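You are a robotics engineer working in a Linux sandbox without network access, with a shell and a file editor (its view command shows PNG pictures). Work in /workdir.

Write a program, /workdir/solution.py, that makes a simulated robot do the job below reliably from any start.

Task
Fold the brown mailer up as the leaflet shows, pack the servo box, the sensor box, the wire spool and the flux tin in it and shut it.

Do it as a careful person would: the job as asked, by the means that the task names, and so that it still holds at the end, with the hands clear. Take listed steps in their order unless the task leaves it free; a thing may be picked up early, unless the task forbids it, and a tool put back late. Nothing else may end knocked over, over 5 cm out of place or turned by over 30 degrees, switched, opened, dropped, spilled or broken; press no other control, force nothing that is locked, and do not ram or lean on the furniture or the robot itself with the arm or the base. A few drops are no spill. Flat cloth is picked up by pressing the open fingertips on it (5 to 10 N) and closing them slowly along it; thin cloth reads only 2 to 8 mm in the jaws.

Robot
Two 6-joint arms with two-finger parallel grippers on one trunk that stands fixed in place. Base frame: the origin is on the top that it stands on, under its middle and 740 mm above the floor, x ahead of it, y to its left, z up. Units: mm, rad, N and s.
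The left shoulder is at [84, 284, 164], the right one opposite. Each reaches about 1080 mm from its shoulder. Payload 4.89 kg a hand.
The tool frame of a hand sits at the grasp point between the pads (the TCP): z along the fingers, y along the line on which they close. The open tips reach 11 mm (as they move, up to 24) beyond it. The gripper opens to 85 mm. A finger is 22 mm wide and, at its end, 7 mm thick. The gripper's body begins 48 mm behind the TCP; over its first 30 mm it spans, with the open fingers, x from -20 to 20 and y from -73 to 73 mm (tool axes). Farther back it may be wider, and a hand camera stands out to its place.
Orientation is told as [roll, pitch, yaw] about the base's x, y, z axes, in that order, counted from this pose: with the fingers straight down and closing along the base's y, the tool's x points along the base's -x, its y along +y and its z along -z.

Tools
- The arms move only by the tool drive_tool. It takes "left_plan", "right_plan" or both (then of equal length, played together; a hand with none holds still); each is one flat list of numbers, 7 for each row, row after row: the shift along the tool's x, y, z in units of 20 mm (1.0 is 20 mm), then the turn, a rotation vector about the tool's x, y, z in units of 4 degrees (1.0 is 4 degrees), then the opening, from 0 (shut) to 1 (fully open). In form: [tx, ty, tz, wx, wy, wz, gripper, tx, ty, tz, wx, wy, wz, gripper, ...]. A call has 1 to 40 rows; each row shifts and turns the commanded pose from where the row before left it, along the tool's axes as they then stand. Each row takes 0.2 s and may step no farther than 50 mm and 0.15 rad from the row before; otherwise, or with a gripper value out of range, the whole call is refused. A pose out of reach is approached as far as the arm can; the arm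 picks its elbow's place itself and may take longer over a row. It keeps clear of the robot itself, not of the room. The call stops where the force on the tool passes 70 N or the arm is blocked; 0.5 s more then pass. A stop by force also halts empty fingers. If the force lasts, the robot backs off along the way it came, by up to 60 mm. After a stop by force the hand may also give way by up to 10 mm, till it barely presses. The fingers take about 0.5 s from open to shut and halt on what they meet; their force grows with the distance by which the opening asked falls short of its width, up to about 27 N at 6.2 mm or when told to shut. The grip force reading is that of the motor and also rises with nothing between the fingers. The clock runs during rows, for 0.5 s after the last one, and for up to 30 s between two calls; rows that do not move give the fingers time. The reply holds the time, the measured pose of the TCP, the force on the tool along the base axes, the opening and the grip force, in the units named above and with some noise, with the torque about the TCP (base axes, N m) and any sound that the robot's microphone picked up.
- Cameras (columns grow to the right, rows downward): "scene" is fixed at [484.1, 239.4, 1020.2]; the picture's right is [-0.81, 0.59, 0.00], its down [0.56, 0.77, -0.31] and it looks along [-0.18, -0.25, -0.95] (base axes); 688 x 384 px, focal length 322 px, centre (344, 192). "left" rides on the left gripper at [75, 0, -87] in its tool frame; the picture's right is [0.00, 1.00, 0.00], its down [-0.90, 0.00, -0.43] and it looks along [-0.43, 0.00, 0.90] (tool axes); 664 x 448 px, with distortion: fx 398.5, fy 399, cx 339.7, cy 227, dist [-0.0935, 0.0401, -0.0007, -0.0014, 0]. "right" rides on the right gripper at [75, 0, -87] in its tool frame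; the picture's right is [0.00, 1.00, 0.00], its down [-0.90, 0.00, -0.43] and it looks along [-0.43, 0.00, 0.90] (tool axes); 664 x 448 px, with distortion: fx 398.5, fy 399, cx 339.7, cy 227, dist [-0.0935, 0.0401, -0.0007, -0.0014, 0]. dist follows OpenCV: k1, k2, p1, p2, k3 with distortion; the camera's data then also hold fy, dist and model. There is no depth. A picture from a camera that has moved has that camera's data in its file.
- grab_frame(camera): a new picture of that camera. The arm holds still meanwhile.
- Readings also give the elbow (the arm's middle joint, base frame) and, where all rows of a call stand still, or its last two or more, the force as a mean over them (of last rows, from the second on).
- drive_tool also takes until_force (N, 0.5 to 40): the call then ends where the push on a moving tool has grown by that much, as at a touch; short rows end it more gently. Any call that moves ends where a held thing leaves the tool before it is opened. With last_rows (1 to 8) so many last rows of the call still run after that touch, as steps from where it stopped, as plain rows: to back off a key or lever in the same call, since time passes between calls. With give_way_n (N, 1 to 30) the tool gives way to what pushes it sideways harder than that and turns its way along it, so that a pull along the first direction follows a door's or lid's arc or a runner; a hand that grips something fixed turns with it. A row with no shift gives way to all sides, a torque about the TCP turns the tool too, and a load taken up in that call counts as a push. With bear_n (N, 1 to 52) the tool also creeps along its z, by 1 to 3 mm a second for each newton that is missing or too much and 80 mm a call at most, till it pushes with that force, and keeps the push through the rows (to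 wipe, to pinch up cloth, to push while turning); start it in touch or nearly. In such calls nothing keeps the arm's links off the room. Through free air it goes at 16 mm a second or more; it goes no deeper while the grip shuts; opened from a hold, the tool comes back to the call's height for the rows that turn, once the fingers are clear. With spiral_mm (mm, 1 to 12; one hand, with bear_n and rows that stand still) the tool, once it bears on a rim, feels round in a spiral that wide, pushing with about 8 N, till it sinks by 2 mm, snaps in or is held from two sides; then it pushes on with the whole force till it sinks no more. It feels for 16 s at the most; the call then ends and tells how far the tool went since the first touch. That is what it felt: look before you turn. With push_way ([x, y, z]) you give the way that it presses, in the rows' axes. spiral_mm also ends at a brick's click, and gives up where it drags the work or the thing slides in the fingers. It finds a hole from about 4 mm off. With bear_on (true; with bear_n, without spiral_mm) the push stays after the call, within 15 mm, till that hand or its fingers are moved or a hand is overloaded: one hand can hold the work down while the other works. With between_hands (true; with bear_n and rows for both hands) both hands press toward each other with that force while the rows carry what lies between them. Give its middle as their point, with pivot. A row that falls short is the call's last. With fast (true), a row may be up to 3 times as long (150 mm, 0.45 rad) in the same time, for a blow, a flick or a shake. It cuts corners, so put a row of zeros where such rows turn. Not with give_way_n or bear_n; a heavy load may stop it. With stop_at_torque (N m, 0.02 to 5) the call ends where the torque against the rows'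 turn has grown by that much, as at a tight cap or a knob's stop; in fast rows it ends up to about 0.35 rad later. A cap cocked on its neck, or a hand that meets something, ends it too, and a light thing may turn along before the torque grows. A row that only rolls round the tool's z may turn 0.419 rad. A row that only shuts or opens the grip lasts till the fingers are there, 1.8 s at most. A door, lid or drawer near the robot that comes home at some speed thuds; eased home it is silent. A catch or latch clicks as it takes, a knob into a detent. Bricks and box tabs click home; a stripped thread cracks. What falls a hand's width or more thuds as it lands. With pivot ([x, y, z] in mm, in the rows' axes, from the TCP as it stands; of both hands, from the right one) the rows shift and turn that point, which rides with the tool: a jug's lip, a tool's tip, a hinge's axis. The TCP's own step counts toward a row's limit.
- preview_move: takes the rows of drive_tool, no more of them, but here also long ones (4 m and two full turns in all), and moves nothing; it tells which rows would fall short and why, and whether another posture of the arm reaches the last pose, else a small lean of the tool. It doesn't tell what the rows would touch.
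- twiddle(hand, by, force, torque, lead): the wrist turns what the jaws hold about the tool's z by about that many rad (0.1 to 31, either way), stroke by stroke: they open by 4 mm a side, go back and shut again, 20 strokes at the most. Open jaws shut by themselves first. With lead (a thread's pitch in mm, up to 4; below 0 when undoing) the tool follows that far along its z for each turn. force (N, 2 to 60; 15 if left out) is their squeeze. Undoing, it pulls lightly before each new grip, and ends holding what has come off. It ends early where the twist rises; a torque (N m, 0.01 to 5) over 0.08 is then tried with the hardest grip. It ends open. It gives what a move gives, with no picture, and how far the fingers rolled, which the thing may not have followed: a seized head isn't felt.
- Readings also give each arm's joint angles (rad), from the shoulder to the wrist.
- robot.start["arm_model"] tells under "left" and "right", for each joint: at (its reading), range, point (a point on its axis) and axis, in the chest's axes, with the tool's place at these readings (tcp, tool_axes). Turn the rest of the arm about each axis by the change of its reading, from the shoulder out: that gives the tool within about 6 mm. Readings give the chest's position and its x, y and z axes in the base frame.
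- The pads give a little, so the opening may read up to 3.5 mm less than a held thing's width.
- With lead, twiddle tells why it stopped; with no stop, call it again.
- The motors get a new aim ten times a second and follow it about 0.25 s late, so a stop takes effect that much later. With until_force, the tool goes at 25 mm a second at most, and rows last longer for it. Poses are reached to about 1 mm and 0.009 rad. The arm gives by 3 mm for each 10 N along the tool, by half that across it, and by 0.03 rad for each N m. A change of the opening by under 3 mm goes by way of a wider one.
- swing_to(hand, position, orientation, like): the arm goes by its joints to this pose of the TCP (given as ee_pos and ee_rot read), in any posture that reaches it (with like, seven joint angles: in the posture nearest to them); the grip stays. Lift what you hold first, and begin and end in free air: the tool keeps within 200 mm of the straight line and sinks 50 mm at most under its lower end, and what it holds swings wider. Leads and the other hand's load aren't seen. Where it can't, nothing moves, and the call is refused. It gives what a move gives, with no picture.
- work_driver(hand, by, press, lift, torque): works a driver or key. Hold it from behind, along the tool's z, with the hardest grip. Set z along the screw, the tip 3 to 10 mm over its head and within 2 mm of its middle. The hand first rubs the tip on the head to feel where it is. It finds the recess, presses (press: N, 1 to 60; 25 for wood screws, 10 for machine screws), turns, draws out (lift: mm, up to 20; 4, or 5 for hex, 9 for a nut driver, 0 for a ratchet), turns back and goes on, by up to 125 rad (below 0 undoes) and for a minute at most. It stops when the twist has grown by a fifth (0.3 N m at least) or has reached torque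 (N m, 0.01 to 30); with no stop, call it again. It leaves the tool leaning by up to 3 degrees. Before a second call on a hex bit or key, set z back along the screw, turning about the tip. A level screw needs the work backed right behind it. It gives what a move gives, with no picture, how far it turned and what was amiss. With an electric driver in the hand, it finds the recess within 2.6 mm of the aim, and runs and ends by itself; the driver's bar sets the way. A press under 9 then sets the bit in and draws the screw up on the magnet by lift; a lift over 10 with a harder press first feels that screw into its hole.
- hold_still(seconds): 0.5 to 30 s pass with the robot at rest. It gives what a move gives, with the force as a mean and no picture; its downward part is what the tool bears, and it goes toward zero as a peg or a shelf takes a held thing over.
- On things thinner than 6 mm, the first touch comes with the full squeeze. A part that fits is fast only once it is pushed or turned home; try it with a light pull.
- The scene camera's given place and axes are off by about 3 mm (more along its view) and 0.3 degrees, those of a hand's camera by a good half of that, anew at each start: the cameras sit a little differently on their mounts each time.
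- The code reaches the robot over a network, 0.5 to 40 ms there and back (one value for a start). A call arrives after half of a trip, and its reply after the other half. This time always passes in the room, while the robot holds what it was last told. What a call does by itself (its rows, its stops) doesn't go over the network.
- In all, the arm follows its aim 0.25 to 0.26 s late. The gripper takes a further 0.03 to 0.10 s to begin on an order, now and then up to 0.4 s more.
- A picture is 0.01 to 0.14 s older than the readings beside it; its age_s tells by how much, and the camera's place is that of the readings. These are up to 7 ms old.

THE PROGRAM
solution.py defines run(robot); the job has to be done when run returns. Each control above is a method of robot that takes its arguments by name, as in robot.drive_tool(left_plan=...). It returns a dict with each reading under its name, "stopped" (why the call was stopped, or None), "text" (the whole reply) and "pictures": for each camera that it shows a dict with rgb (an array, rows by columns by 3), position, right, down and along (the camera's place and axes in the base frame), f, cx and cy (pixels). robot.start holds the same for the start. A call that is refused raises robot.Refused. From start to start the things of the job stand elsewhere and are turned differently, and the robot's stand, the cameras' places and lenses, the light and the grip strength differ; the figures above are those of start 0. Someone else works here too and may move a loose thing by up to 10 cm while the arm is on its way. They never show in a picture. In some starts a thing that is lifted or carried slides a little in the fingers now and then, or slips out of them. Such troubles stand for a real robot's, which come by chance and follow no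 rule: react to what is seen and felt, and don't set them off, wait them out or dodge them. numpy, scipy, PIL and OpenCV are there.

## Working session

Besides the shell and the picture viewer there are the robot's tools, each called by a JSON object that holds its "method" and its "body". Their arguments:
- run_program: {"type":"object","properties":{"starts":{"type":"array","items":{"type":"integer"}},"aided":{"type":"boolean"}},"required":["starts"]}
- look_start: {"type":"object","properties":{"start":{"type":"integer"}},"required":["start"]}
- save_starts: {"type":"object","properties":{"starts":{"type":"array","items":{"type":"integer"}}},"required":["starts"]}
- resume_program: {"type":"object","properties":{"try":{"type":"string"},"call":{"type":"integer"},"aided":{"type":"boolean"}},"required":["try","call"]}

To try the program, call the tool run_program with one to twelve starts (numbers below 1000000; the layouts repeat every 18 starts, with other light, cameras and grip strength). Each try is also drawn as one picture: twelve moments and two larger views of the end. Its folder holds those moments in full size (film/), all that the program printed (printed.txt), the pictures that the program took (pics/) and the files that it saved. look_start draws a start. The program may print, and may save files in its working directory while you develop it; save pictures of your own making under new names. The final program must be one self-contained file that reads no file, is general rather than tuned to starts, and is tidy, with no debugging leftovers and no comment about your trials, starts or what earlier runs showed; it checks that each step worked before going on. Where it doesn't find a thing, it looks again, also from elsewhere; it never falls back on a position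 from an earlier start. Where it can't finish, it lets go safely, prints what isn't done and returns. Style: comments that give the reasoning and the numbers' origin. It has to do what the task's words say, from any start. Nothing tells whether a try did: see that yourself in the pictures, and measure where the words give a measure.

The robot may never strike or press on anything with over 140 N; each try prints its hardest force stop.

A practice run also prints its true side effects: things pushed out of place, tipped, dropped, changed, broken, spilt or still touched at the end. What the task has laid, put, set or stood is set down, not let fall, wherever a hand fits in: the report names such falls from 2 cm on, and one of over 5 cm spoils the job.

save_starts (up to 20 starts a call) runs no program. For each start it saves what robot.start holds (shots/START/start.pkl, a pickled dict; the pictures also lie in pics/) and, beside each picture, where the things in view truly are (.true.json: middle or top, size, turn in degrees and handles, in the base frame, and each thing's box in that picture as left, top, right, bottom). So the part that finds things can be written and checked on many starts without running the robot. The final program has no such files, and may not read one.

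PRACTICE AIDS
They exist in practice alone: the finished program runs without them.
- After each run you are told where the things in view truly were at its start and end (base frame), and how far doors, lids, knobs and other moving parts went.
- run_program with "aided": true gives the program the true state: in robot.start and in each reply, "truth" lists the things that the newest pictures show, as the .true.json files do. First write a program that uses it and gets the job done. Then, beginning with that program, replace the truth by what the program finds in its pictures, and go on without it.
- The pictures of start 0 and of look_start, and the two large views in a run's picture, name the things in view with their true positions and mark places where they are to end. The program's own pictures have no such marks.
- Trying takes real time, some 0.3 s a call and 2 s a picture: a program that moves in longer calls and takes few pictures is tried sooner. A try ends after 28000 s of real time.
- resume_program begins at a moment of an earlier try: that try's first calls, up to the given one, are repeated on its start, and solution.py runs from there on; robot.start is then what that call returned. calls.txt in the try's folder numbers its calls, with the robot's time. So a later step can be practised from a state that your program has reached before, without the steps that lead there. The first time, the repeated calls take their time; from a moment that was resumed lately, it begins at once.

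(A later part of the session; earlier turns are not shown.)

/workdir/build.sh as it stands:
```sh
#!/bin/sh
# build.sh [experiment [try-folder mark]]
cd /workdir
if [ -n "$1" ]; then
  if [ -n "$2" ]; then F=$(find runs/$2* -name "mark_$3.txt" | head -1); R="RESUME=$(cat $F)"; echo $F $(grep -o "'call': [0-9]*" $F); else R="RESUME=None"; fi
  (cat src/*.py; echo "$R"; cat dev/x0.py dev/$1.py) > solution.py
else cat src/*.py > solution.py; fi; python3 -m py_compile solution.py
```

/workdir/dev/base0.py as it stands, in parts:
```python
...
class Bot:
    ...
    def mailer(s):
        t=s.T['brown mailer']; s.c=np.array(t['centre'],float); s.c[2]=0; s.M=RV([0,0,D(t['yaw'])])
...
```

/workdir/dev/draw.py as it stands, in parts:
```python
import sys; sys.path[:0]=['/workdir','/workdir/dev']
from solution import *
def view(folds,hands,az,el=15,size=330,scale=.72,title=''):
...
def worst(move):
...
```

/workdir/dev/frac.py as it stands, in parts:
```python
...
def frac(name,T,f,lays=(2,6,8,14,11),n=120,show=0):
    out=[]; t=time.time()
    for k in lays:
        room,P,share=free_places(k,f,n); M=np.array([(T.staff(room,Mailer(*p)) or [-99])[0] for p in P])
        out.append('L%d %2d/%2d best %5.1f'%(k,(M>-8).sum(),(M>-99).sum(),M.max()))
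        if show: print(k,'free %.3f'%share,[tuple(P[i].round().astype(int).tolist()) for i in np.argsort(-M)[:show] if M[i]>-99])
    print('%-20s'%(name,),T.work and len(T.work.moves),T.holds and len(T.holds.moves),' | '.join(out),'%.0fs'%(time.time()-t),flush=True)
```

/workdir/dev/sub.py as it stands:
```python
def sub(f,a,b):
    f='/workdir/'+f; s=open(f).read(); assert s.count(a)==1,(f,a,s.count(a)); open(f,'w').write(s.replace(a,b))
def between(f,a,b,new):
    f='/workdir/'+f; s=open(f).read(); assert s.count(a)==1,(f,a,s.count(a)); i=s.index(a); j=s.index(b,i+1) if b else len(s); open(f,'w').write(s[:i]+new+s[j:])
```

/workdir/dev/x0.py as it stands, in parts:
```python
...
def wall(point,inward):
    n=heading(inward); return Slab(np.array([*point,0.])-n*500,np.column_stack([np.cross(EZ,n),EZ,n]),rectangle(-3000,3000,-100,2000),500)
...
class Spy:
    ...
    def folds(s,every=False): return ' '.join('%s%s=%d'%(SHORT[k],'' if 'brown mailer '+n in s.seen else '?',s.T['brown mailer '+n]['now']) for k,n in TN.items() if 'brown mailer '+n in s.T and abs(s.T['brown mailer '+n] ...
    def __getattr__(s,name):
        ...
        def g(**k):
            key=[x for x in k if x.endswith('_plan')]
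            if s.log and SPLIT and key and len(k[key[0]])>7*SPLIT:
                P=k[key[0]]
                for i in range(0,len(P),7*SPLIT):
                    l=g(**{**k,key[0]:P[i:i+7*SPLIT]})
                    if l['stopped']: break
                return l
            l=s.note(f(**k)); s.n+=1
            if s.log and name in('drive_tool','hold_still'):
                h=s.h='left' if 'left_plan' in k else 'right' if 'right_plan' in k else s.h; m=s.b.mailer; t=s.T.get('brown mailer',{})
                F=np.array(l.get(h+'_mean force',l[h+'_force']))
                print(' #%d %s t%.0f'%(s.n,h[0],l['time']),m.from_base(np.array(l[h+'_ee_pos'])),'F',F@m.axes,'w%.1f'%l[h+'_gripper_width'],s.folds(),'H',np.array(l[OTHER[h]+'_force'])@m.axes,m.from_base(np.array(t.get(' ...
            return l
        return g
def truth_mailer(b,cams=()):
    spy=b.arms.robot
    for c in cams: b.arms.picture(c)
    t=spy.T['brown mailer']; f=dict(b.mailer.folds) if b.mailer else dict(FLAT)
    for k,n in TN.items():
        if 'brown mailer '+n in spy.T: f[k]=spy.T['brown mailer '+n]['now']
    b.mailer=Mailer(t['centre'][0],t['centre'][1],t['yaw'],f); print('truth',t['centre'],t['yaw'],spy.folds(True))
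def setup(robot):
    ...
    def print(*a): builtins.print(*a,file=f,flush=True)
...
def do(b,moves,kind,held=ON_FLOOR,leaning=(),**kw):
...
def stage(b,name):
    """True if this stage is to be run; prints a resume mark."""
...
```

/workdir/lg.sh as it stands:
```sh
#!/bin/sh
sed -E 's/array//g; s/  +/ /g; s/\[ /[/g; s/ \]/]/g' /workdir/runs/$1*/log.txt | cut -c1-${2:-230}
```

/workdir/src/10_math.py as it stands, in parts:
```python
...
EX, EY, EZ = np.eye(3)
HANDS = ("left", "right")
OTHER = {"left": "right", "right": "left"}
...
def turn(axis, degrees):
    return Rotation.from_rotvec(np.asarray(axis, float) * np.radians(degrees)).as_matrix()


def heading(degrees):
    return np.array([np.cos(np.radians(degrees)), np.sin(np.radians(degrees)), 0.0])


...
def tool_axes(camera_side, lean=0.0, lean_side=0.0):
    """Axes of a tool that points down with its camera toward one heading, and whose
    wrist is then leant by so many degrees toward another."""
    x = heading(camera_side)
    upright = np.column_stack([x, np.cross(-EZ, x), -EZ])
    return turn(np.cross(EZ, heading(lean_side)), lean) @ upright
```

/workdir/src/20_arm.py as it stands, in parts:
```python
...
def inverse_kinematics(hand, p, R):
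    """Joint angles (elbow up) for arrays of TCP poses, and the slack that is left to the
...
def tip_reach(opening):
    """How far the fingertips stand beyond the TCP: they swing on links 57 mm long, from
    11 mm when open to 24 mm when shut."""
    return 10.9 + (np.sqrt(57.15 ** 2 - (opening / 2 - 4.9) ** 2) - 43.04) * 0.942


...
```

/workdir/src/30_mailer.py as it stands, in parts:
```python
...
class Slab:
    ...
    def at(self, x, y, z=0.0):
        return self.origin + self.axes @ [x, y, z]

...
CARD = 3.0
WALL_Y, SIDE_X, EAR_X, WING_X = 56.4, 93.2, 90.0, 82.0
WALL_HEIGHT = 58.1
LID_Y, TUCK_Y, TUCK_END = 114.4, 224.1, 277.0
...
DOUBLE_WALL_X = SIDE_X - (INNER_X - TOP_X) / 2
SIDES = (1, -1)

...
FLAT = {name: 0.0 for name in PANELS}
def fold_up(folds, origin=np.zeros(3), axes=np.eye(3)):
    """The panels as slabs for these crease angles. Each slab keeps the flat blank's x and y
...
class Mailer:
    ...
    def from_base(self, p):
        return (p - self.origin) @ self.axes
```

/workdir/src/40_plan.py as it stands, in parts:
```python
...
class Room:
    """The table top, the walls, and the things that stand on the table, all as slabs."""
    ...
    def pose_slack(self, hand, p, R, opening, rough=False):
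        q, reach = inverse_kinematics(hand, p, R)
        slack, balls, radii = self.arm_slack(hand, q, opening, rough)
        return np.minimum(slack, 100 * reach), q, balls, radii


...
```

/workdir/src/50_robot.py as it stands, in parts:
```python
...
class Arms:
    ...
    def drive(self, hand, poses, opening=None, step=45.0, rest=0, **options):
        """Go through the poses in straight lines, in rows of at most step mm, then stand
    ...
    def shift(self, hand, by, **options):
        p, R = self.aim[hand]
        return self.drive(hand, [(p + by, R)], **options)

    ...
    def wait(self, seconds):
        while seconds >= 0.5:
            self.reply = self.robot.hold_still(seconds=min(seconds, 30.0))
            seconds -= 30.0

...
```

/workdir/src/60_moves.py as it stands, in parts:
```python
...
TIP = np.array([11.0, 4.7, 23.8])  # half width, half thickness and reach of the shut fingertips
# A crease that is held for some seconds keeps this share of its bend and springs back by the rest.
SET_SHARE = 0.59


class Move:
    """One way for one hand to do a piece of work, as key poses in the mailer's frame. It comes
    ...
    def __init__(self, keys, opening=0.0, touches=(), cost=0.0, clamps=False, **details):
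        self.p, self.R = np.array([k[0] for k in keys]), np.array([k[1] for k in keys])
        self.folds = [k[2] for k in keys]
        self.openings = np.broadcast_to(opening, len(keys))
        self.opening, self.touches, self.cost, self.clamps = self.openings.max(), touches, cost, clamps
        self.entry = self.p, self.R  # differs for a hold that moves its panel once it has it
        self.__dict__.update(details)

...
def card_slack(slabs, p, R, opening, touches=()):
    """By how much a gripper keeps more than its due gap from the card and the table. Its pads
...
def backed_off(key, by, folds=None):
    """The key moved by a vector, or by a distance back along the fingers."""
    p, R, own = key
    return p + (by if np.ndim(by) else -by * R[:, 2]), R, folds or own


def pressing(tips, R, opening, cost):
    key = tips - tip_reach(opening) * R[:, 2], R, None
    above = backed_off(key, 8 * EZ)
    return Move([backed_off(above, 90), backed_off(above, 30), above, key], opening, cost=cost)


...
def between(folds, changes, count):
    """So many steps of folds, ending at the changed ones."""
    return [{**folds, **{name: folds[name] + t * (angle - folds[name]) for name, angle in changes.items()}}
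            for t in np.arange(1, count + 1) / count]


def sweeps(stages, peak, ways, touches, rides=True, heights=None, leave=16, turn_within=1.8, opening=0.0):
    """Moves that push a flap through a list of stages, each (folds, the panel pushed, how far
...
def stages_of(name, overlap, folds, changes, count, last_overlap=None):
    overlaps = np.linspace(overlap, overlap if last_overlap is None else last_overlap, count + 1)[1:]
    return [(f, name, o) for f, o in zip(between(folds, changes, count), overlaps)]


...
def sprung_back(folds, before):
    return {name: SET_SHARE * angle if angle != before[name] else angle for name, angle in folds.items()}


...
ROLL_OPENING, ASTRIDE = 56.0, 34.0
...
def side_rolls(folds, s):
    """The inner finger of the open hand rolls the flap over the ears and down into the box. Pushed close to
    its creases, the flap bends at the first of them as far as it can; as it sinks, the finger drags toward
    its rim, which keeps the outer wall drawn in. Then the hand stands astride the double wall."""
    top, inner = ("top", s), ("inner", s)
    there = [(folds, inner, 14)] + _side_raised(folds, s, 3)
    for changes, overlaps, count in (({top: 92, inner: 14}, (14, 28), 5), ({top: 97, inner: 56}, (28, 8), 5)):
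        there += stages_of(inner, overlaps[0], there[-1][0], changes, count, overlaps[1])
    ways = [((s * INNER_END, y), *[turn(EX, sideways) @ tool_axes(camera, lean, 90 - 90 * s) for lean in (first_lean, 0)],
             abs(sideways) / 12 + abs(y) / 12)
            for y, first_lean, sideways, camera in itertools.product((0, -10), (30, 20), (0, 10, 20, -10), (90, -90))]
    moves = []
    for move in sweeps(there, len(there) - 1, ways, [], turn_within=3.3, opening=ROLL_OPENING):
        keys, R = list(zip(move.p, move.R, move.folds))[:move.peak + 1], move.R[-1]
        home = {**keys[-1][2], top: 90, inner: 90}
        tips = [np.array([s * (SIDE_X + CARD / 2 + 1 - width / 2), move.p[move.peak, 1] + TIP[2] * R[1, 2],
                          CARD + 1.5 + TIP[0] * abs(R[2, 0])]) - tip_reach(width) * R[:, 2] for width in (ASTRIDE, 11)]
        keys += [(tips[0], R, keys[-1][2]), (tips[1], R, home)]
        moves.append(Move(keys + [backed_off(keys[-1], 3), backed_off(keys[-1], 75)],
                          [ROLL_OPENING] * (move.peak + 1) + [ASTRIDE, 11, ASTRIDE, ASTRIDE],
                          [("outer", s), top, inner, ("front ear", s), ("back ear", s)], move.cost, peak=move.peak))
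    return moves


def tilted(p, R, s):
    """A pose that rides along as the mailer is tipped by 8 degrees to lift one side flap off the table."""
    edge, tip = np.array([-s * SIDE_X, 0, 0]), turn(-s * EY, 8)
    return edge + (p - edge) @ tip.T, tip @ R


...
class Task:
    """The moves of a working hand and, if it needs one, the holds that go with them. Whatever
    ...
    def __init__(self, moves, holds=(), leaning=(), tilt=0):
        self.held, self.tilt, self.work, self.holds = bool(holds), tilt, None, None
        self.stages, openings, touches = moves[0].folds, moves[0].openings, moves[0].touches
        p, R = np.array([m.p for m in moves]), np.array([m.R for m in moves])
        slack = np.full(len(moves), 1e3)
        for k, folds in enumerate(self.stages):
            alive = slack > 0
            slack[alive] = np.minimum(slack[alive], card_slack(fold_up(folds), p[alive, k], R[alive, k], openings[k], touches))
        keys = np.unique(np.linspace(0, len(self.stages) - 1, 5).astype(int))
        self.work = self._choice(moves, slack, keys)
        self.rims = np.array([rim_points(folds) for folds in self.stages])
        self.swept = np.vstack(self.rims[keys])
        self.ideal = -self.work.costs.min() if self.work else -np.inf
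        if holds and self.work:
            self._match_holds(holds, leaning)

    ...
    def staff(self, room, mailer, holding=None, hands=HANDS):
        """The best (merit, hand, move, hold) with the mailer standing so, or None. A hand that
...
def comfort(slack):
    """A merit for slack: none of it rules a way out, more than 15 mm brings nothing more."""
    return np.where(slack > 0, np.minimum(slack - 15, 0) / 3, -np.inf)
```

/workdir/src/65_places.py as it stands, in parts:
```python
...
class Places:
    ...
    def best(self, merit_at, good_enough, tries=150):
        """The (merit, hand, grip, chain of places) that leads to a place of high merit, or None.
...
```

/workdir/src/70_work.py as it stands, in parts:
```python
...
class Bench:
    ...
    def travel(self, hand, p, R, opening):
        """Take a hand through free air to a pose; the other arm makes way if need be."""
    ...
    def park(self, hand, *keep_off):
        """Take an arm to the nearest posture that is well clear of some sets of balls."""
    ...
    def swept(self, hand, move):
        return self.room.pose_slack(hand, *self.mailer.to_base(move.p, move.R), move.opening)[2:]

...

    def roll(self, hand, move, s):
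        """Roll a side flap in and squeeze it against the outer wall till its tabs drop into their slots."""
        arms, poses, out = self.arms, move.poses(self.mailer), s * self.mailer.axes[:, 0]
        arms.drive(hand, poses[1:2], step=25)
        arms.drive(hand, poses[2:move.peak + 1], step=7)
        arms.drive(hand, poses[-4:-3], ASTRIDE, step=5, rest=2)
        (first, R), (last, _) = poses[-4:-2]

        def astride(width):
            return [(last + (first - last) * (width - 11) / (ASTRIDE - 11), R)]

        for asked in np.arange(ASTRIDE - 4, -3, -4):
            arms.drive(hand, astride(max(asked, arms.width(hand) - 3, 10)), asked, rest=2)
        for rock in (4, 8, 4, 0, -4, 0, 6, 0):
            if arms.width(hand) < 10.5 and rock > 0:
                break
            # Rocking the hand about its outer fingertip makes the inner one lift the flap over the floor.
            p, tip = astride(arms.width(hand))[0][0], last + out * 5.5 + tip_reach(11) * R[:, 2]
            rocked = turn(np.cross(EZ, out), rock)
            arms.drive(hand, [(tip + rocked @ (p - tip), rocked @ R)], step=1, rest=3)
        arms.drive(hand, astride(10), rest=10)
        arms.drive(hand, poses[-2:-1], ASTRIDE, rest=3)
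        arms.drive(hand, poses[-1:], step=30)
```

{"method": "resume_program", "body": {"try": "runs/028_start2", "call": 159, "aided": true}}

```text
start 2: the program ran to its end; ended at 646 s after 144 calls; force stops 0; side effects: none; picture: runs/036_start2/film.png
truly, at the start (base frame, mm): brown mailer middle [323.0, -148.0, 2.0], turned 96.0 degrees; servo box middle [182.0, 310.0, 17.0], turned -95.0 degrees; brown mailer inside top [319.0, -149.0, 3.0], turned 96.0 degrees; sensor box middle [282.0, 203.0, 17.0], turned -105.0 degrees; wire spool middle [168.0, 221.0, 17.0], turned -99.0 degrees; flux tin middle [296.0, 292.0, 17.0], turned -79.0 degrees; packing board middle [234.0, 256.0, 4.0], turned -99.0 degrees; brown mailer right front ear middle [395.0, -26.0, 2.0], turned to -0.0 degrees (shut 90.0, open 0.0); brown mailer front wall middle [408.0, -140.0, 2.0], turned to -0.0 degrees (shut 90.0, open 0.0); brown mailer left front ear middle [418.0, -254.0, 2.0], turned to -0.0 degrees (shut 90.0, open 0.0); brown mailer right outer wall middle [311.0, -26.0, 2.0], turned to -0.0 degrees (shut 90.0, open 0.0); brown mailer right wall top middle [308.0, 6.0, 2.0], turned to 0.0 degrees (shut 90.0, open 0.0); brown mailer right inner wall middle [305.0, 38.0, 2.0], turned to 0.0 degrees (shut 90.0, open 0.0); brown mailer left outer wall middle [335.0, -270.0, 2.0], turned to -0.0 degrees (shut 90.0, open 0.0); brown mailer left wall top middle [338.0, -302.0, 2.0], turned to 0.0 degrees (shut 90.0, open 0.0); brown mailer right back ear middle [228.0, -42.0, 2.0], turned to 0.0 degrees (shut 90.0, open 0.0)
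truly, at the end (base frame, mm): brown mailer middle [312.0, -57.0, 2.0], turned 158.0 degrees; servo box middle [182.0, 310.0, 17.0], turned -95.0 degrees; brown mailer inside top [310.0, -61.0, 3.0], turned 158.0 degrees; sensor box middle [282.0, 203.0, 17.0], turned -105.0 degrees; wire spool middle [168.0, 221.0, 17.0], turned -99.0 degrees; flux tin middle [296.0, 292.0, 17.0], turned -79.0 degrees; brown mailer left wall top middle [395.0, -91.0, 60.0], turned to 77.9 degrees (shut 90.0, open 0.0); brown mailer left inner wall middle [392.0, -89.0, 32.0], turned to 101.2 degrees (shut 90.0, open 0.0); brown mailer left outer wall middle [399.0, -92.0, 31.0], turned to 89.6 degrees (shut 90.0, open 0.0); brown mailer left front ear middle [408.0, -60.0, 30.0], turned to 89.5 degrees (shut 90.0, open 0.0); brown mailer right lid wing middle [182.0, -102.0, 106.0], turned to 0.1 degrees (shut 90.0, open 0.0); brown mailer right wall top middle [228.0, -23.0, 60.0], turned to 79.1 degrees (shut 90.0, open 0.0); brown mailer left lid wing middle [374.0, -179.0, 106.0], turned to 0.4 degrees (shut 90.0, open 0.0); brown mailer right inner wall middle [232.0, -24.0, 32.0], turned to 100.1 degrees (shut 90.0, open 0.0); brown mailer right back ear middle [216.0, -54.0, 31.0], turned to 89.5 degrees (shut 90.0, open 0.0); brown mailer lid middle [278.0, -140.0, 105.0], turned to -29.7 degrees (shut 90.0, open 0.0)
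truly, parts that move: brown mailer right front ear turns from 90 (shut) to 0 (open) degrees: -0 at the start, -0 to 90 on the way, 89.5 at the end; brown mailer front wall turns from 90 (shut) to 0 (open) degrees: -0 at the start, -0 to 90.2 on the way, 88.3 at the end; brown mailer left front ear turns from 90 (shut) to 0 (open) degrees: -0 at the start, -10.9 to 151.1 on the way, 89.5 at the end; brown mailer right outer wall turns from 90 (shut) to 0 (open) degrees: -0 at the start, -0 to 90.4 on the way, 89.6 at the end; brown mailer right wall top turns from 90 (shut) to 0 (open) degrees: 0 at the start, -0.1 to 99.1 on the way, 79.1 at the end; brown mailer right inner wall turns from 90 (shut) to 0 (open) degrees: 0 at the start, 0 to 109.9 on the way, 100.1 at the end; brown mailer left outer wall turns from 90 (shut) to 0 (open) degrees: -0 at the start, -0 to 90.4 on the way, 89.6 at the end; brown mailer left wall top turns from 90 (shut) to 0 (open) degrees: 0 at the start, -0.5 to 99.3 on the way, 77.9 at the end
```

```bash
cd /workdir; ./lg.sh 036 260
```

```text
== STAGE roll1 159
task 0.4s 0.5s (-4.0, 'left', ([-129.1, -74.8, 46.4]), ([34.2, -0. , -94.]), (([28. , -56.4, 51.8]), ([0., 0., -100.])))
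truth [299.0, -198.0, 2.0] -44.0 front=90 back=71 lid?=-29 tuck?=23 fe+=86 be+=88 fe-=-10 be-?=-7
truth [299.0, -198.0, 2.0] -44.0 front=90 back?=71 lid?=-29 tuck?=23 fe+=86 be+=88 fe-=89 be-=-6
task 0.3s 0.7s (0.2, 'left', ([-138.6, 77.1, 45.9]), ([64.3, -0. , -76.6]), (([28. , -56.4, 51.8]), ([0., 0., -100.])))
truth [299.0, -198.0, 2.0] -44.0 front=90 back=71 lid?=-29 tuck?=23 fe+=86 be+=88 fe-=89 be-=-6
truth [299.0, -199.0, 2.0] -44.0 front=90 back?=73 lid?=-29 tuck?=23 fe+=86 be+=88 fe-=89 be-=87
task 0.2s 0.2s (-0.6, 'right', ([221.8, 0. , 43.2]), ([-50. , 0. , -86.6]), (([43.8, -56.4, 51.]), ([25.9, 0. , -96.6])))
truth [299.0, -200.0, 2.0] -44.0 front=89 back=72 lid=-29 tuck?=23 fe+=86 be+=88 fe-=89 be-=87
truth [299.0, -200.0, 2.0] -44.0 front=89 back=72 lid?=-29 tuck?=23 fe+=86 be+=88 o+=47 t+=1 i+=1 fe-=89 be-=87
== STAGE R1 201
task 0.3s 0.9s (-4.6, 'right', ([205.1, -0. , 79.9]), ([-50. , 0. , -86.6]), (([-90. , 31.9, 47.4]), ([0. , 17.4, -98.5])))
truth [304.0, -201.0, 2.0] -42.0 front=86 back=90 lid=-29 tuck?=23 fe+?=86 be+?=88 o+?=47 t+?=1 i+=1 fe-=89 be-=88
 #211 r t485 [220.6 2. 79.8] F [-0.6 0.3 0.6] w56.0 H [-1.1 -1.5 9.1] [0. 0.] -42.0 
 #212 r t487 [192.6 3.6 90.3] F [0.5 0.5 0.2] w56.0 o+=58 H [-0.4 -0.9 8.8] [0. 0.] -42.0 
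 #213 r t488 [158.2 3.5 109.2] F [0.2 -0.2 -0.5] w56.0 o+=76 t+=2 i+=2 be-=88 H [-1.3 -0.2 8.4] [-0.7 -0.7] -42.0 
 #214 r t490 [121.1 3.1 116.3] F [0.7 -0.7 -0.1] w55.7 be+=90 o+=90 t+=7 i+=6 H [-0.5 -0.9 8.] [-0.7 -0.7] -43.0 
 #215 r t492 [93.9 3.8 97.4] F [0.9 0.2 2.2] w56.1 fe+=90 t+=45 i+=13 H [-0.7 -0.3 9.2] [-0.7 -0.7] -43.0 
 #216 r t494 [83.3 3.1 66.7] F [-1.5 -0.7 3.3] w56.5 t+=98 i+=12 H [-1.2 -0.9 8.2] [-0.1 -1.4] -43.0 
 #217 r t495 [87.8 1.9 45.2] F [-0.3 -1.1 1.9] w56.5 i+=42 H [0.6 -0.7 7.1] [-0.1 -1.4] -43.0 
 #218 r t496 [91.7 1.7 37.2] F [-1.1 0.5 1.1] w56.5 i+=53 H [-0.4 -0.1 7.8] [-0.1 -1.4] -43.0 
 #219 r t498 [79.4 1.9 28.7] F [0.2 -0. 1.8] w34.9 fe+=89 o+=89 t+=97 i+=57 be-=88 H [1.9 -1.2 7.4] [0.7 -0.7] -43.0 
 #220 r t499 [79.7 1.9 28.4] F [-0.1 0.1 0.3] w31.3 fe+=89 o+=89 i+=59 be-=88 H [1.3 -1.1 8.2] [-0.1 -1.4] -43.0 
 #221 r t501 [81.6 2.6 28.8] F [-0.5 0.5 1.5] w27.5 fe+=89 o+=89 t+=93 i+=67 be-=88 H [0.2 -0.9 7.5] [0. 0.] -42.0 
 #222 r t502 [83. 3.2 29.] F [-2. 1.3 1.8] w25.0 t+=87 i+=76 H [0.6 -1.2 7.3] [0. 0.] -42.0 
 #223 r t504 [85.1 2.9 29.5] F [-1.1 -0.3 4.5] w21.2 t+=80 i+=87 H [1.2 -0.7 7.4] [0.7 -0.7] -42.0 
 #224 r t505 [86.7 2.3 29.9] F [-0.2 2. 3.] w17.4 t+=74 i+=97 H [1. -0.8 7.6] [0.7 -0.7] -42.0 
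 #225 r t506 [89.4 2.7 30.] F [2.5 -0.6 2.8] w9.4 fe+=89 o+=90 t+=70 i+=109 H [-1.5 0.4 8.1] [-0.7 -0.7] -42.0 
 #226 r t508 [89.9 2.8 30.] F [-2.6 0.1 3.8] w9.4 H [-1.1 -0.2 6.4] [0. 0.] -42.0 
 #227 r t509 [90. 2.9 29.9] F [-1.8 0.2 3.4] w9.4 t+=70 i+=109 H [-1.4 -0.6 6.7] [0. 0.] -42.0 
 #228 r t510 [90. 2.9 29.9] F [-1.8 0.4 3.6] w9.4 H [-0.7 -0.5 7.6] [0. 0.] -42.0 
 #229 r t512 [90. 2.9 29.9] F [-1.5 0.5 3.6] w9.4 H [0.2 -1.4 7.4] [0. 0.] -42.0 
 #230 r t513 [90. 2.9 29.9] F [-1.3 0.5 3.4] w9.4 H [-0.2 -1. 7.2] [0. 0.] -42.0 
 #231 r t514 [90.2 4.1 33.1] F [0.1 -0. -0.] w34.3 t+=76 i+=103 H [-0.5 -0. 8.1] [0. 0.] -42.0 
 #232 r t516 [91.5 5. 104.6] F [0.4 0.3 0.] w34.3 H [0. -0.9 7.6] [0. 0.] -42.0 
truth [304.0, -201.0, 2.0] -42.0 front?=86 back?=90 lid?=-29 tuck?=23 fe+=89 be+=89 o+=89 t+=76 i+=102 fe-=89 be-=88
truth [304.0, -201.0, 2.0] -42.0 front?=86 back?=90 lid?=-29 tuck?=23 fe+=89 be+?=89 o+=89 t+=76 i+=102 fe-=89 be-=88
== STAGE S2 240
slid [304. -201. -42.] [304. -51. 158.]
truth [308.0, -57.0, 3.0] 158.0 front=89 back=89 lid?=-29 tuck?=23 fe+=89 be+?=89 o+=89 t+=77 i+=101 fe-=89 be-=87
task 0.3s 66.8s (0.0, 'right', ([-221.7, 0. , 43.4]), ([50. , -0. , -86.6]), (([89.8, 0. , 51.8]), ([0., 0., -100.])))
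truth [311.0, -58.0, 2.0] 158.0 front=89 back=88 lid=-29 tuck?=23 fe+=89 be+?=89 o+=89 t+=78 i+=102 fe-?=89 be-?=87
truth [310.0, -56.0, 2.0] 158.0 front=88 back=88 lid=-29 tuck?=23 fe+?=89 be+?=89 o+?=89 t+?=78 i+=101 fe-=89 be-?=87 o-=46 t-=1 i-=1
== STAGE R2 268
task 0.4s 0.1s (-3.7, 'right', ([-208.7, 0. , 83.5]), ([34.2, -0. , -94.]), (([89.8, 20. , 51.8]), ([0., 0., -100.])))
truth [312.0, -57.0, 2.0] 158.0 front=88 back=87 lid=-29 tuck=23 fe+?=89 be+?=89 o+?=89 t+?=78 i+=101 fe-?=89 be-?=87 o-=45 t-=1 i-=1
 #274 r t612 [-223.5 -1.8 82.4] F [-0.4 0.6 -0.6] w56.8 be-=87 H [0.7 0.4 0.4] [0. 0.] 158.0 
 #275 r t613 [-195.7 -2.7 92.8] F [0.7 0.1 0.] w56.4 o-=58 H [0.8 -0.3 -0.1] [0. 0.] 158.0 
 #276 r t615 [-164.3 -2.1 110.6] F [-1. -1.3 -0.4] w56.4 o-=73 t-=2 i-=2 H [0.9 0.9 -0.1] [0. 0.] 158.0 
 #277 r t617 [-125.7 -2.1 118.6] F [-1.3 0. -0.2] w56.4 be-=90 o-=90 t-=5 i-=4 H [0.4 0.1 -0.4] [0. 0.] 158.0 
 #278 r t619 [-96.8 -2.6 103.5] F [-1.1 -0.3 2.3] w56.7 t-=37 i-=13 H [1.1 -0.1 -0.2] [0. 0.] 158.0 
 #279 r t620 [-86.5 -2.3 71.8] F [-0.3 -0.2 0.9] w56.7 t-=93 i-=10 H [-0.2 -0.2 1.3] [0. 0.] 158.0 
 #280 r t622 [-85.3 -1.8 48.5] F [-0.3 -0.1 2.3] w57.3 t-=99 i-=35 H [0.2 -0.7 -1.1] [0. 0.] 158.0 
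 #281 r t623 [-90.3 -1.8 36.6] F [0.9 0.6 1.2] w57.3 i-=50 H [-0.1 -1.8 0.7] [0. 0.] 158.0 
 #282 r t625 [-78.4 -1.7 27.6] F [-0.1 0.4 0.7] w34.6 t-=97 i-=56 H [-0.2 0. 0.] [0. 0.] 158.0 
 #283 r t626 [-79.6 -1.5 27.8] F [-1.5 -0.6 -0.1] w30.0 i-=60 H [1.4 1.2 0.7] [0. 0.] 158.0 
 #284 r t627 [-80.7 -1.4 28.8] F [-1.6 -0.5 0.2] w28.3 o-=89 t-=95 i-=64 H [1.7 0.4 -0.1] [0. 0.] 158.0 
 #285 r t628 [-82. -1.8 28.] F [-2.2 -0.3 0.9] w25.1 fe-=89 be-=89 t-=88 i-=75 H [2.7 0.6 -0.2] [0.9 0.4] 158.0 
 #286 r t630 [-84.2 -2. 27.8] F [-2.5 -0.2 0.1] w20.8 i+=101 t-=79 i-=89 H [2.7 -1. -0.2] [0. 0.] 158.0 
 #287 r t631 [-86. -1.8 27.5] F [-2.9 -0.3 0.1] w16.2 fe-=89 t-=72 i-=100 H [2.7 0.5 0.3] [0.9 0.4] 158.0 
 #288 r t632 [-88.7 -1.2 28.4] F [-2.6 -0.7 -0.1] w10.3 be-=89 o-=89 t-=72 i-=106 H [3.5 1.2 1.3] [0.9 0.4] 158.0 
 #289 r t633 [-89.9 -1.7 28.1] F [-1.7 -0.5 -0.4] w9.5 i+=101 t-=75 i-=105 H [1.6 1. 0.8] [0. 0.] 158.0 
 #290 r t635 [-89.9 -1.7 28.1] F [-1.7 -1.3 -0.3] w9.0 H [1.3 1.5 0.7] [0. 0.] 158.0 
 #291 r t636 [-90. -1.7 28.1] F [-1.6 -1.1 -0.2] w9.0 H [2.1 0.2 0.2] [0. 0.] 158.0 
 #292 r t637 [-90. -1.7 28.1] F [-1.7 -0.9 0.3] w9.0 H [1.5 1.1 0.8] [0. 0.] 158.0 
 #293 r t639 [-90. -1.7 28.1] F [-1.7 -1.1 -0.2] w9.0 H [2.4 1.4 -0.3] [0. 0.] 158.0 
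 #294 r t640 [-89.8 -1.5 31.6] F [0.1 -0.1 -0.3] w34.6 t-=77 i-=101 H [-1.1 0.1 0.3] [0. 0.] 158.0 
 #295 r t641 [-89.9 -3.4 105.6] F [0.2 -0.1 0.4] w34.6 t-=77 i-=101 H [-0.5 0.1 0.2] [0. 0.] 158.0 
truth [312.0, -57.0, 2.0] 158.0 front?=88 back=86 lid?=-29 tuck?=23 fe+?=89 be+=89 o+?=89 t+?=78 i+=101 fe-=89 be-=89 o-=89 t-=77 i-=101
truth [312.0, -57.0, 2.0] 158.0 front?=88 back?=86 lid?=-29 tuck?=23 fe+=89 be+=89 o+=89 t+=79 i+=101 fe-=89 be-?=89 o-=89 t-=77 i-=101
== STAGE end 303
```

View /workdir/runs/036_start2/film.png

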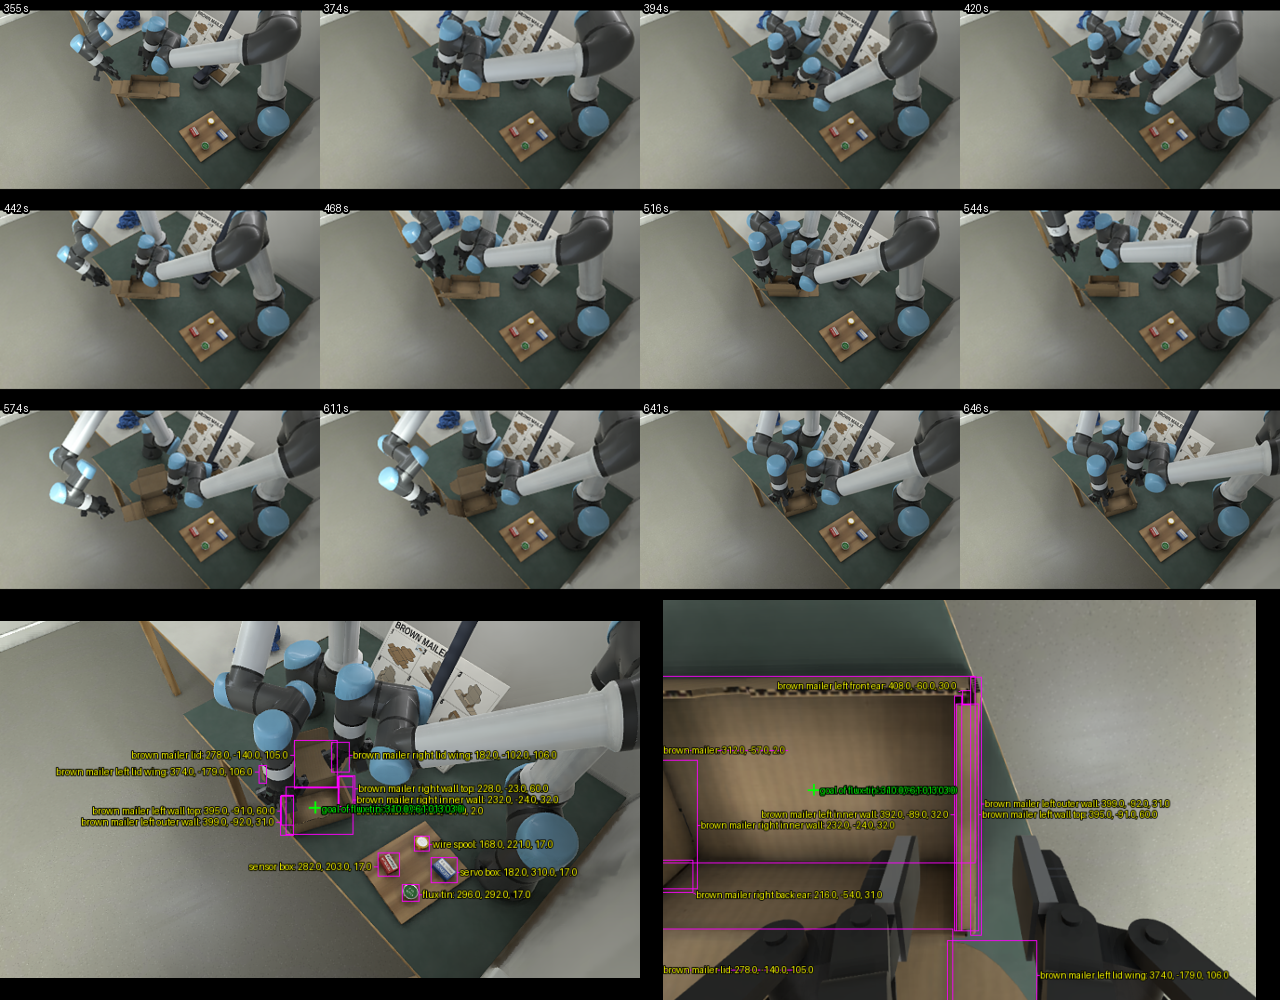

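```bash
cd /workdir; export OMP_NUM_THREADS=1 OPENBLAS_NUM_THREADS=1
cat > /tmp/e.py <<'E'
import sys; sys.path[:0]=['/workdir/dev']
from sub import *
f='src/60_moves.py'
sub(f,'''        self.entry = self.p, self.R  # differs''','''        self.snug = 0.0  # how much the gripper's balls overstate it in a place where it is known to fit
        self.entry = self.p, self.R  # differs''')
sub(f,'''        keys = np.unique(np.linspace(0, len(self.stages) - 1, 5).astype(int))''','''        keys = np.unique(np.linspace(0, len(self.stages) - 1, 5).astype(int))''')
sub(f,'''card_slack(fold_up(folds), p[alive, k], R[alive, k], openings[k], touches))''','''
                                      card_slack(fold_up(folds), p[alive, k], R[alive, k], openings[k], touches) + moves[0].snug)''')
sub(f,'''def pressing(tips, R, opening, cost):
    key = tips - tip_reach(opening) * R[:, 2], R, None
    above = backed_off(key, 8 * EZ)
    return Move([backed_off(above, 90), backed_off(above, 30), above, key], opening, cost=cost)
''','''def pressing(tips, R, opening, cost, folds=None, touches=()):
    key = tips - tip_reach(opening) * R[:, 2], R, folds
    above = backed_off(key, 8 * EZ)
    return Move([backed_off(above, 90), backed_off(above, 30), above, key], opening, touches, cost)
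''')
sub(f,'''def tilted(p, R, s):''','''def double_wall(s):
    return [(name, s) for name in ("outer", "top", "inner", "front ear", "back ear")]


def top_presses(folds, point, touches):
    """Ways to press straight down on a point with the shut fingertips."""
    tools = [(tool_axes(camera, lean, camera), abs(lean) / 15) for camera in (90, -90) for lean in (0, 12, -12)]
    return [pressing(point + EZ * TIP[0] * abs(R[2, 0]), R, 0.0, cost, folds, touches) for R, cost in tools]


def wall_top_holds(s):
    """Ways to hold the box beside the lid's way: both fingertips press on the outer edge of a double wall."""
    holds = []
    for y, lean, camera in itertools.product((-15, 0, 15), (22, 30), (0, 180)):
        R, out = tool_axes(camera, lean, 90 - 90 * s), turn(s * EY, lean) @ (s * EX)
        holds.append(pressing(np.array([s * (SIDE_X + 0.8), y, BOX_HEIGHT - 0.7]) + 4.5 * out, R, 64.0, (lean - 22) / 10))
    return holds


def tuck_grip(folds, x, sideways, spin):
    """The key at which the fingers, coming over its rim, lie flat on the tuck flap."""
    tuck = fold_up(folds)["tuck"]
    R = tuck.axes @ turn(EZ, sideways) @ np.column_stack([EX, EZ, -EY]) @ turn(EZ, spin)
    return tuck.at(x, TUCK_Y + 12 + TIP[0] * abs(np.sin(np.radians(sideways)))) - TIP[2] * R[:, 2], R, folds


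def tuck_clamps(folds):
    """Ways to keep the lid from swinging, by gripping its tuck flap."""
    keys = [(tuck_grip(folds, x, sideways, spin), abs(sideways) / 25)
            for x, sideways, spin in itertools.product((0, -40, 40), (0, 15, -15, 30, -30), (0, 180))]
    return [Move([backed_off(key, 105), backed_off(key, 60), backed_off(key, 15), key], 48.0, cost=cost, clamps=True)
            for key, cost in keys]


WING_OVERBEND, TUCK_BEND = 158.0, 102.0


def wing_pushes(folds, s):
    """A wing slips past the double wall only if it springs back to no less than a right angle."""
    name = "wing", s
    peak = {**folds, name: WING_OVERBEND}
    stages = [(folds, name, 13)] + stages_of(name, 13, folds, peak, 10) + stages_of(name, 13, peak, sprung_back(peak, folds), 3)
    out, reclined = 90 - 90 * s, turn(EX, (folds["back"] + folds["lid"] - 90) / 2)
    ways = [((s * 132, 180), reclined @ tool_axes(side, lean, out), tool_axes(side, last_lean, out - s * aside), (lean + last_lean - 60) / 40)
            for lean, last_lean, aside, side in itertools.product((25, 45), (35, 50), (20, 50, 80), range(0, 360, 30))]
    return sweeps(stages, 10, ways, [name], leave=22)


def tuck_bends(folds):
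    """The gripped tuck flap is turned about its crease. It is not overbent: its spring is what keeps the lid shut."""
    peak = {**folds, "tuck": TUCK_BEND}
    stages = [folds] + between(folds, peak, 7) + between(peak, sprung_back(peak, folds), 3)
    moves = []
    for x, sideways, spin in itertools.product((0, -30, 30), (0, 20, -20), (0, 180)):
        keys = [tuck_grip(f, x, sideways, spin) for f in stages]
        keys = [backed_off(keys[0], 105), backed_off(keys[0], 60)] + keys + [backed_off(keys[-1], 60), backed_off(keys[-1], 90)]
        moves.append(Move(keys, [48.0] * 3 + [24.0] * (len(keys) - 3), ["tuck"], abs(sideways) / 20 + abs(x) / 40, peak=9))
    return moves


SHUT_OPENING = 38.0


def lid_sweeps(folds):
    """One finger of the open hand pushes on the tuck flap, which draws the lid along. The flap's rim clears the
    front wall only if it is bent by 104 degrees or more as it goes in; there the other finger bears on the lid."""
    lean, tuck_length, stages = 15, TUCK_END - TUCK_Y, []
    corners = [(folds["lid"], folds["tuck"], 22), (folds["lid"] + 14, 70, 22), (30, 78, 25), (42, 92, 27), (52, 108, 28),
               (58, 114, 28), (66, 114, 28), (77, 106, 28)]
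    for first, second in zip(corners, corners[1:]):
        for lid, tuck, reach in np.linspace(first, second, int(np.ceil(max(second[0] - first[0], 1) / 12)) + 1)[bool(stages):]:
            if lid > 45:  # the triangle of both fingertips and the crease between them
                reach = min(reach, SHUT_OPENING * np.sin(np.radians(90 - lid + lean)) / np.sin(np.radians(tuck)) - 2)
            stages.append(({**folds, "back": folds["back"] if lid < 0 else 89, "lid": lid, "tuck": tuck}, "tuck", tuck_length - reach))
    ways = [((x, TUCK_END), *[turn(EY, sideways) @ tool_axes(camera, first, -90) for first in (first_lean, lean)],
             abs(sideways) / 12 + abs(x) / 30)
            for x, first_lean, sideways, camera in itertools.product((0, -25, 25), (0, lean), (0, 12, -12), (0, 180))]
    moves = []
    for move in sweeps(stages, len(stages) - 1, ways, [], rides=False, turn_within=0.8, opening=SHUT_OPENING):
        keys = list(zip(move.p, move.R, move.folds))[:move.peak + 1]
        moves.append(Move(keys + [backed_off(keys[-1], 25), backed_off(keys[-1], 70)], SHUT_OPENING, ["tuck", "lid"], move.cost,
                          peak=move.peak))
    return moves


def stowings(folds, spot, across, width):
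    """Ways to lower a thing, held GRIP_HEIGHT above its foot, to a spot of the floor, with the fingers closing along a heading."""
    moves = []
    for camera in (across + 90, across - 90):
        key = np.array([*spot, CARD + GRIP_HEIGHT + tip_reach(width)]), tool_axes(camera), folds
        moves.append(Move([backed_off(key, 110), backed_off(key, 70), backed_off(key, 8), key], width + 7, snug=9.0))
    return moves


def tilted(p, R, s):''')
sub(f,'''[("outer", s), top, inner, ("front ear", s), ("back ear", s)], move.cost, peak=move.peak))''','''double_wall(s), move.cost, peak=move.peak))''')
sub(f,'''SET_SHARE = 0.59
''','''SET_SHARE = 0.59
GRIP_HEIGHT = 5.0  # of the fingertips above the foot of a thing that they pick up
''')
sub('src/30_mailer.py','SIDES = (1, -1)','BOX_HEIGHT = WALL_HEIGHT + CARD\nSIDES = (1, -1)')
f='src/70_work.py'
between(f,'    def roll(','','''    def roll(self, hand, move, s):
        """Roll a side flap in and squeeze it against the outer wall till its tabs drop into their slots."""
        arms, poses = self.arms, move.poses(self.mailer)
        arms.drive(hand, poses[1:2], step=25)
        arms.drive(hand, poses[2:move.peak + 1], step=7)
        arms.drive(hand, poses[-4:-3], ASTRIDE, step=5, rest=2)
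        (first, R), (last, _) = poses[-4:-2]
        # The hand follows the closing fingers, so that the outer one stays on its wall. Easing off slowly
        # gives the tabs time to drop.
        for asked in (27, 20, 13, 6, 0, 0, 7, 10.2):
            width = max(asked, arms.width(hand) - 7, 10)
            arms.drive(hand, [(last + (first - last) * (width - 11) / (ASTRIDE - 11), R)], asked, rest=3)
        arms.drive(hand, poses[-2:-1], ASTRIDE, rest=3)
        arms.drive(hand, poses[-1:], step=30)

    def press_down(self, hand, move, newtons, deepest, dwell=0.0):
        """Press with this force, but go no more than so many mm past the move's last key."""
        poses = move.poses(self.mailer)
        self.arms.drive(hand, poses[1:3], step=25, rest=1)
        self.arms.drive(hand, [(poses[3][0] - deepest * EZ, poses[3][1])], step=2, rest=2, until_force=newtons)
        self.arms.wait(dwell)
        self.arms.drive(hand, poses[2:3], step=5)
        self.arms.drive(hand, poses[1:2], step=25)

    def bend(self, hand, move, dwell):
        """Grip a flap, turn it, and let it go where it comes to rest."""
        arms, poses = self.arms, move.poses(self.mailer)
        arms.drive(hand, poses[1:3], step=20, rest=1)
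        arms.drive(hand, [], 0, rest=4)
        arms.drive(hand, poses[3:move.peak + 1], step=6)
        arms.wait(dwell)
        arms.drive(hand, poses[move.peak + 1:-2], step=6)
        arms.drive(hand, [], move.openings[-1], rest=3)
        arms.drive(hand, poses[-2:], step=20)

    def pick_up(self, hand, p, R, width):
        arms = self.arms
        self.travel(hand, p + 90 * EZ, R, width + 20)
        arms.drive(hand, [(p + 25 * EZ, R)], step=25)
        arms.drive(hand, [(p, R)], step=8, rest=1)
        arms.drive(hand, [], 0, rest=4)
        arms.drive(hand, [(p + 10 * EZ, R)], step=5)
        arms.drive(hand, [(p + 90 * EZ, R)], step=20, rest=3)

    def stow(self, hand, move):
        arms, poses = self.arms, move.poses(self.mailer)
        self.travel(hand, *poses[0], 0)
        arms.drive(hand, poses[1:2], step=20)
        arms.drive(hand, poses[2:3], step=10, rest=1)
        arms.shift(hand, -12 * EZ, step=2, until_force=3)
        arms.drive(hand, [], move.opening, rest=3)
        arms.drive(hand, poses[2:3], step=5)
        arms.drive(hand, poses[:1], step=20)
''')
sub('dev/x0.py','''[x for x in l['text'].split('\\n') if 'ound' in x or 'lick' in x] or '')''','''[x for x in l['text'].split('\\n') if 'ound' in x or 'lick' in x or 'hear' in x or 'thud' in x] or '')''')
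E
python3 /tmp/e.py
cat > dev/x3.py <<'E'
SPOTS={'servo box':((0,-18),0,52),'sensor box':((0,26),0,50),'wire spool':((-51,1),90,38),'flux tin':((51,1),90,39)}
def run(robot):
    global LOG,SPLIT
    spy,b=setup(robot); F=lambda:b.mailer.folds
    if stage(b,'end'):
        LOG=True; SPLIT=0
        for s in SIDES:
            do(b,top_presses(F(),np.array([s*(DOUBLE_WALL_X-1),-10,BOX_HEIGHT+1]),double_wall(s)),'press_down',(),newtons=25,deepest=14,dwell=2)
        print(b.arms.reply['text'])
    if stage(b,'pack'):
        for name,(spot,across,width) in SPOTS.items():
            t=spy.T[name]; task=Task(stowings(F(),spot,across,width)); best=None
            for hand in HANDS:
                st=task.staff(b.room,b.mailer,hands=[hand])
                for cam in ((t['yaw']+90,t['yaw']-90) if 'box' in name else range(0,360,30)):
                    p=np.array([*t['centre'][:2],8+GRIP_HEIGHT+tip_reach(width)]); R=tool_axes(cam)
                    sl,q=Room(b.room.table,b.room.walls,b.room.things[:1]).pose_slack(hand,np.array([p,p+90*EZ]),np.array([R,R]),width+20)[:2]
                    if st and sl.min()>0:
                        c=st[0]+comfort(sl.min())-abs(q[0,5]-inverse_kinematics(hand,*st[2].poses(b.mailer)[0])[0][5])
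                        if not best or c>best[0]: best=c,hand,st[2],p,R
            _,hand,move,p,R=best; print(name,best[:2])
            b.park(OTHER[hand],b.swept(hand,move)); spy.log=True
            b.pick_up(hand,p,R,width); b.arms.wait(1); b.stow(hand,move); spy.log=False; truth_mailer(b,[hand])
            print([(n,b.mailer.from_base(np.array(spy.T[n]['centre'])),spy.T[n]['yaw']-b.mailer.yaw,spy.T[n]['tilt']) for n in SPOTS])
    SPLIT=8
    for s in SIDES:
        if stage(b,'wing%d'%s): do(b,wing_pushes(F(),s),'push',tuck_clamps(F()),['tuck'],dwell=10)
    H=wall_top_holds(1)+wall_top_holds(-1); L=double_wall(1)+double_wall(-1)
    if stage(b,'tuck'): do(b,tuck_bends(F()),'bend',H,L,dwell=8)
    if stage(b,'shut'):
        SPLIT=4
        do(b,lid_sweeps(F()),'push',H,L)
    if stage(b,'home'):
        do(b,top_presses(F(),fold_up(F())['lid'].at(0,TUCK_Y-22,-1.5),['lid','tuck']),'press_down',(),newtons=12,deepest=fold_up(F())['lid'].at(0,TUCK_Y-22,-1.5)[2]-57,dwell=8)
        b.arms.wait(10); truth_mailer(b,['scene','left','right'])
    stage(b,'fin')
E
./build.sh x3 036 end
cat > dev/f4.py <<'E'
from frac import *
from draw import *
f={**FLAT,'front':88,'back':87,'lid':-29,'tuck':23}
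for s in SIDES:
    for e in ('front ear','back ear','outer','top','inner'): f[e,s]=90
N=50; LS=(2,6,8,11)
H=wall_top_holds(1)+wall_top_holds(-1); L=double_wall(1)+double_wall(-1)
frac('seat',Task(top_presses(f,np.array([88,-10,BOX_HEIGHT+1]),double_wall(1))),f,LS,N)
for n,a in SPOTS.items(): frac(n,Task(stowings(f,*a)),f,LS,N)
T=Task(wing_pushes(f,1),tuck_clamps(f),['tuck']); frac('wing',T,f,LS,N)
g={**f,('wing',1):92}
frac('wing2',Task(wing_pushes(g,-1),tuck_clamps(g),['tuck']),g,LS,N)
g['wing',-1]=92
T2=Task(tuck_bends(g),H,L); frac('tuck',T2,g,LS,N)
frac('tuck1',Task(tuck_bends(g)),g,LS,N)
g['tuck']=60
T3=Task(lid_sweeps(g),H,L); print(worst(lid_sweeps(g)[0])); frac('shut',T3,g,LS,N)
m=lid_sweeps(g)[0]
ims=[view(m.folds[k],[(m.p[k],m.R[k],m.openings[k])],180,0,300,.8,str(k)) for k in (1,2,4,7,8,9,10,len(m.p)-3)]
m=T.work.moves[int(T.work.costs.argmin())]
ims+=[view(m.folds[k],[(m.p[k],m.R[k],m.openings[k])],110,35,300,.7,str(k)) for k in (2,6,9,12)]
cv2.imwrite('/workdir/pics/d.png',np.vstack([np.hstack(ims[i:i+4]) for i in (0,4,8)]))
E
python3 dev/f4.py
```

```text
runs/036_start2/mark_end.txt 'call': 303
seat                 5 None L2 36/36 best   0.0 | L6 30/30 best   0.0 | L8 43/43 best   0.0 | L11 44/44 best   0.0 15s
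servo box            2 None L2 30/30 best   0.0 | L6 20/20 best   0.0 | L8 38/38 best   0.0 | L11 44/44 best   0.0 14s
sensor box           1 None L2 32/32 best   0.0 | L6 23/23 best   0.0 | L8 36/36 best   0.0 | L11 43/43 best   0.0 13s
wire spool           2 None L2 29/29 best   0.0 | L6 21/21 best   0.0 | L8 39/39 best   0.0 | L11 45/45 best   0.0 14s
flux tin             2 None L2 31/31 best   0.0 | L6 23/23 best   0.0 | L8 37/37 best   0.0 | L11 43/43 best   0.0 12s
wing                 144 30 L2 14/14 best   0.0 | L6  8/ 8 best   0.0 | L8 15/15 best   0.0 | L11 19/19 best   0.0 20s
wing2                144 30 L2 11/11 best   0.0 | L6  4/ 4 best   0.0 | L8 12/12 best   0.0 | L11 13/13 best   0.0 20s
tuck                 18 24 L2 17/20 best  -1.3 | L6 12/13 best  -1.3 | L8  8/ 9 best  -1.3 | L11 15/18 best  -1.3 13s
tuck1                18 None L2 30/30 best  -1.0 | L6 22/22 best  -1.0 | L8 33/33 best  -1.0 | L11 39/39 best  -1.0 11s
[(2, 6.7, 'tuck', 13), (13, 9.2, 'front', 1), (3, 9.9, 'tuck', 13)]
shut                 36 10 L2 20/23 best  -2.3 | L6 15/17 best  -2.3 | L8 13/19 best  -2.8 | L11 20/27 best  -2.3 16s
```

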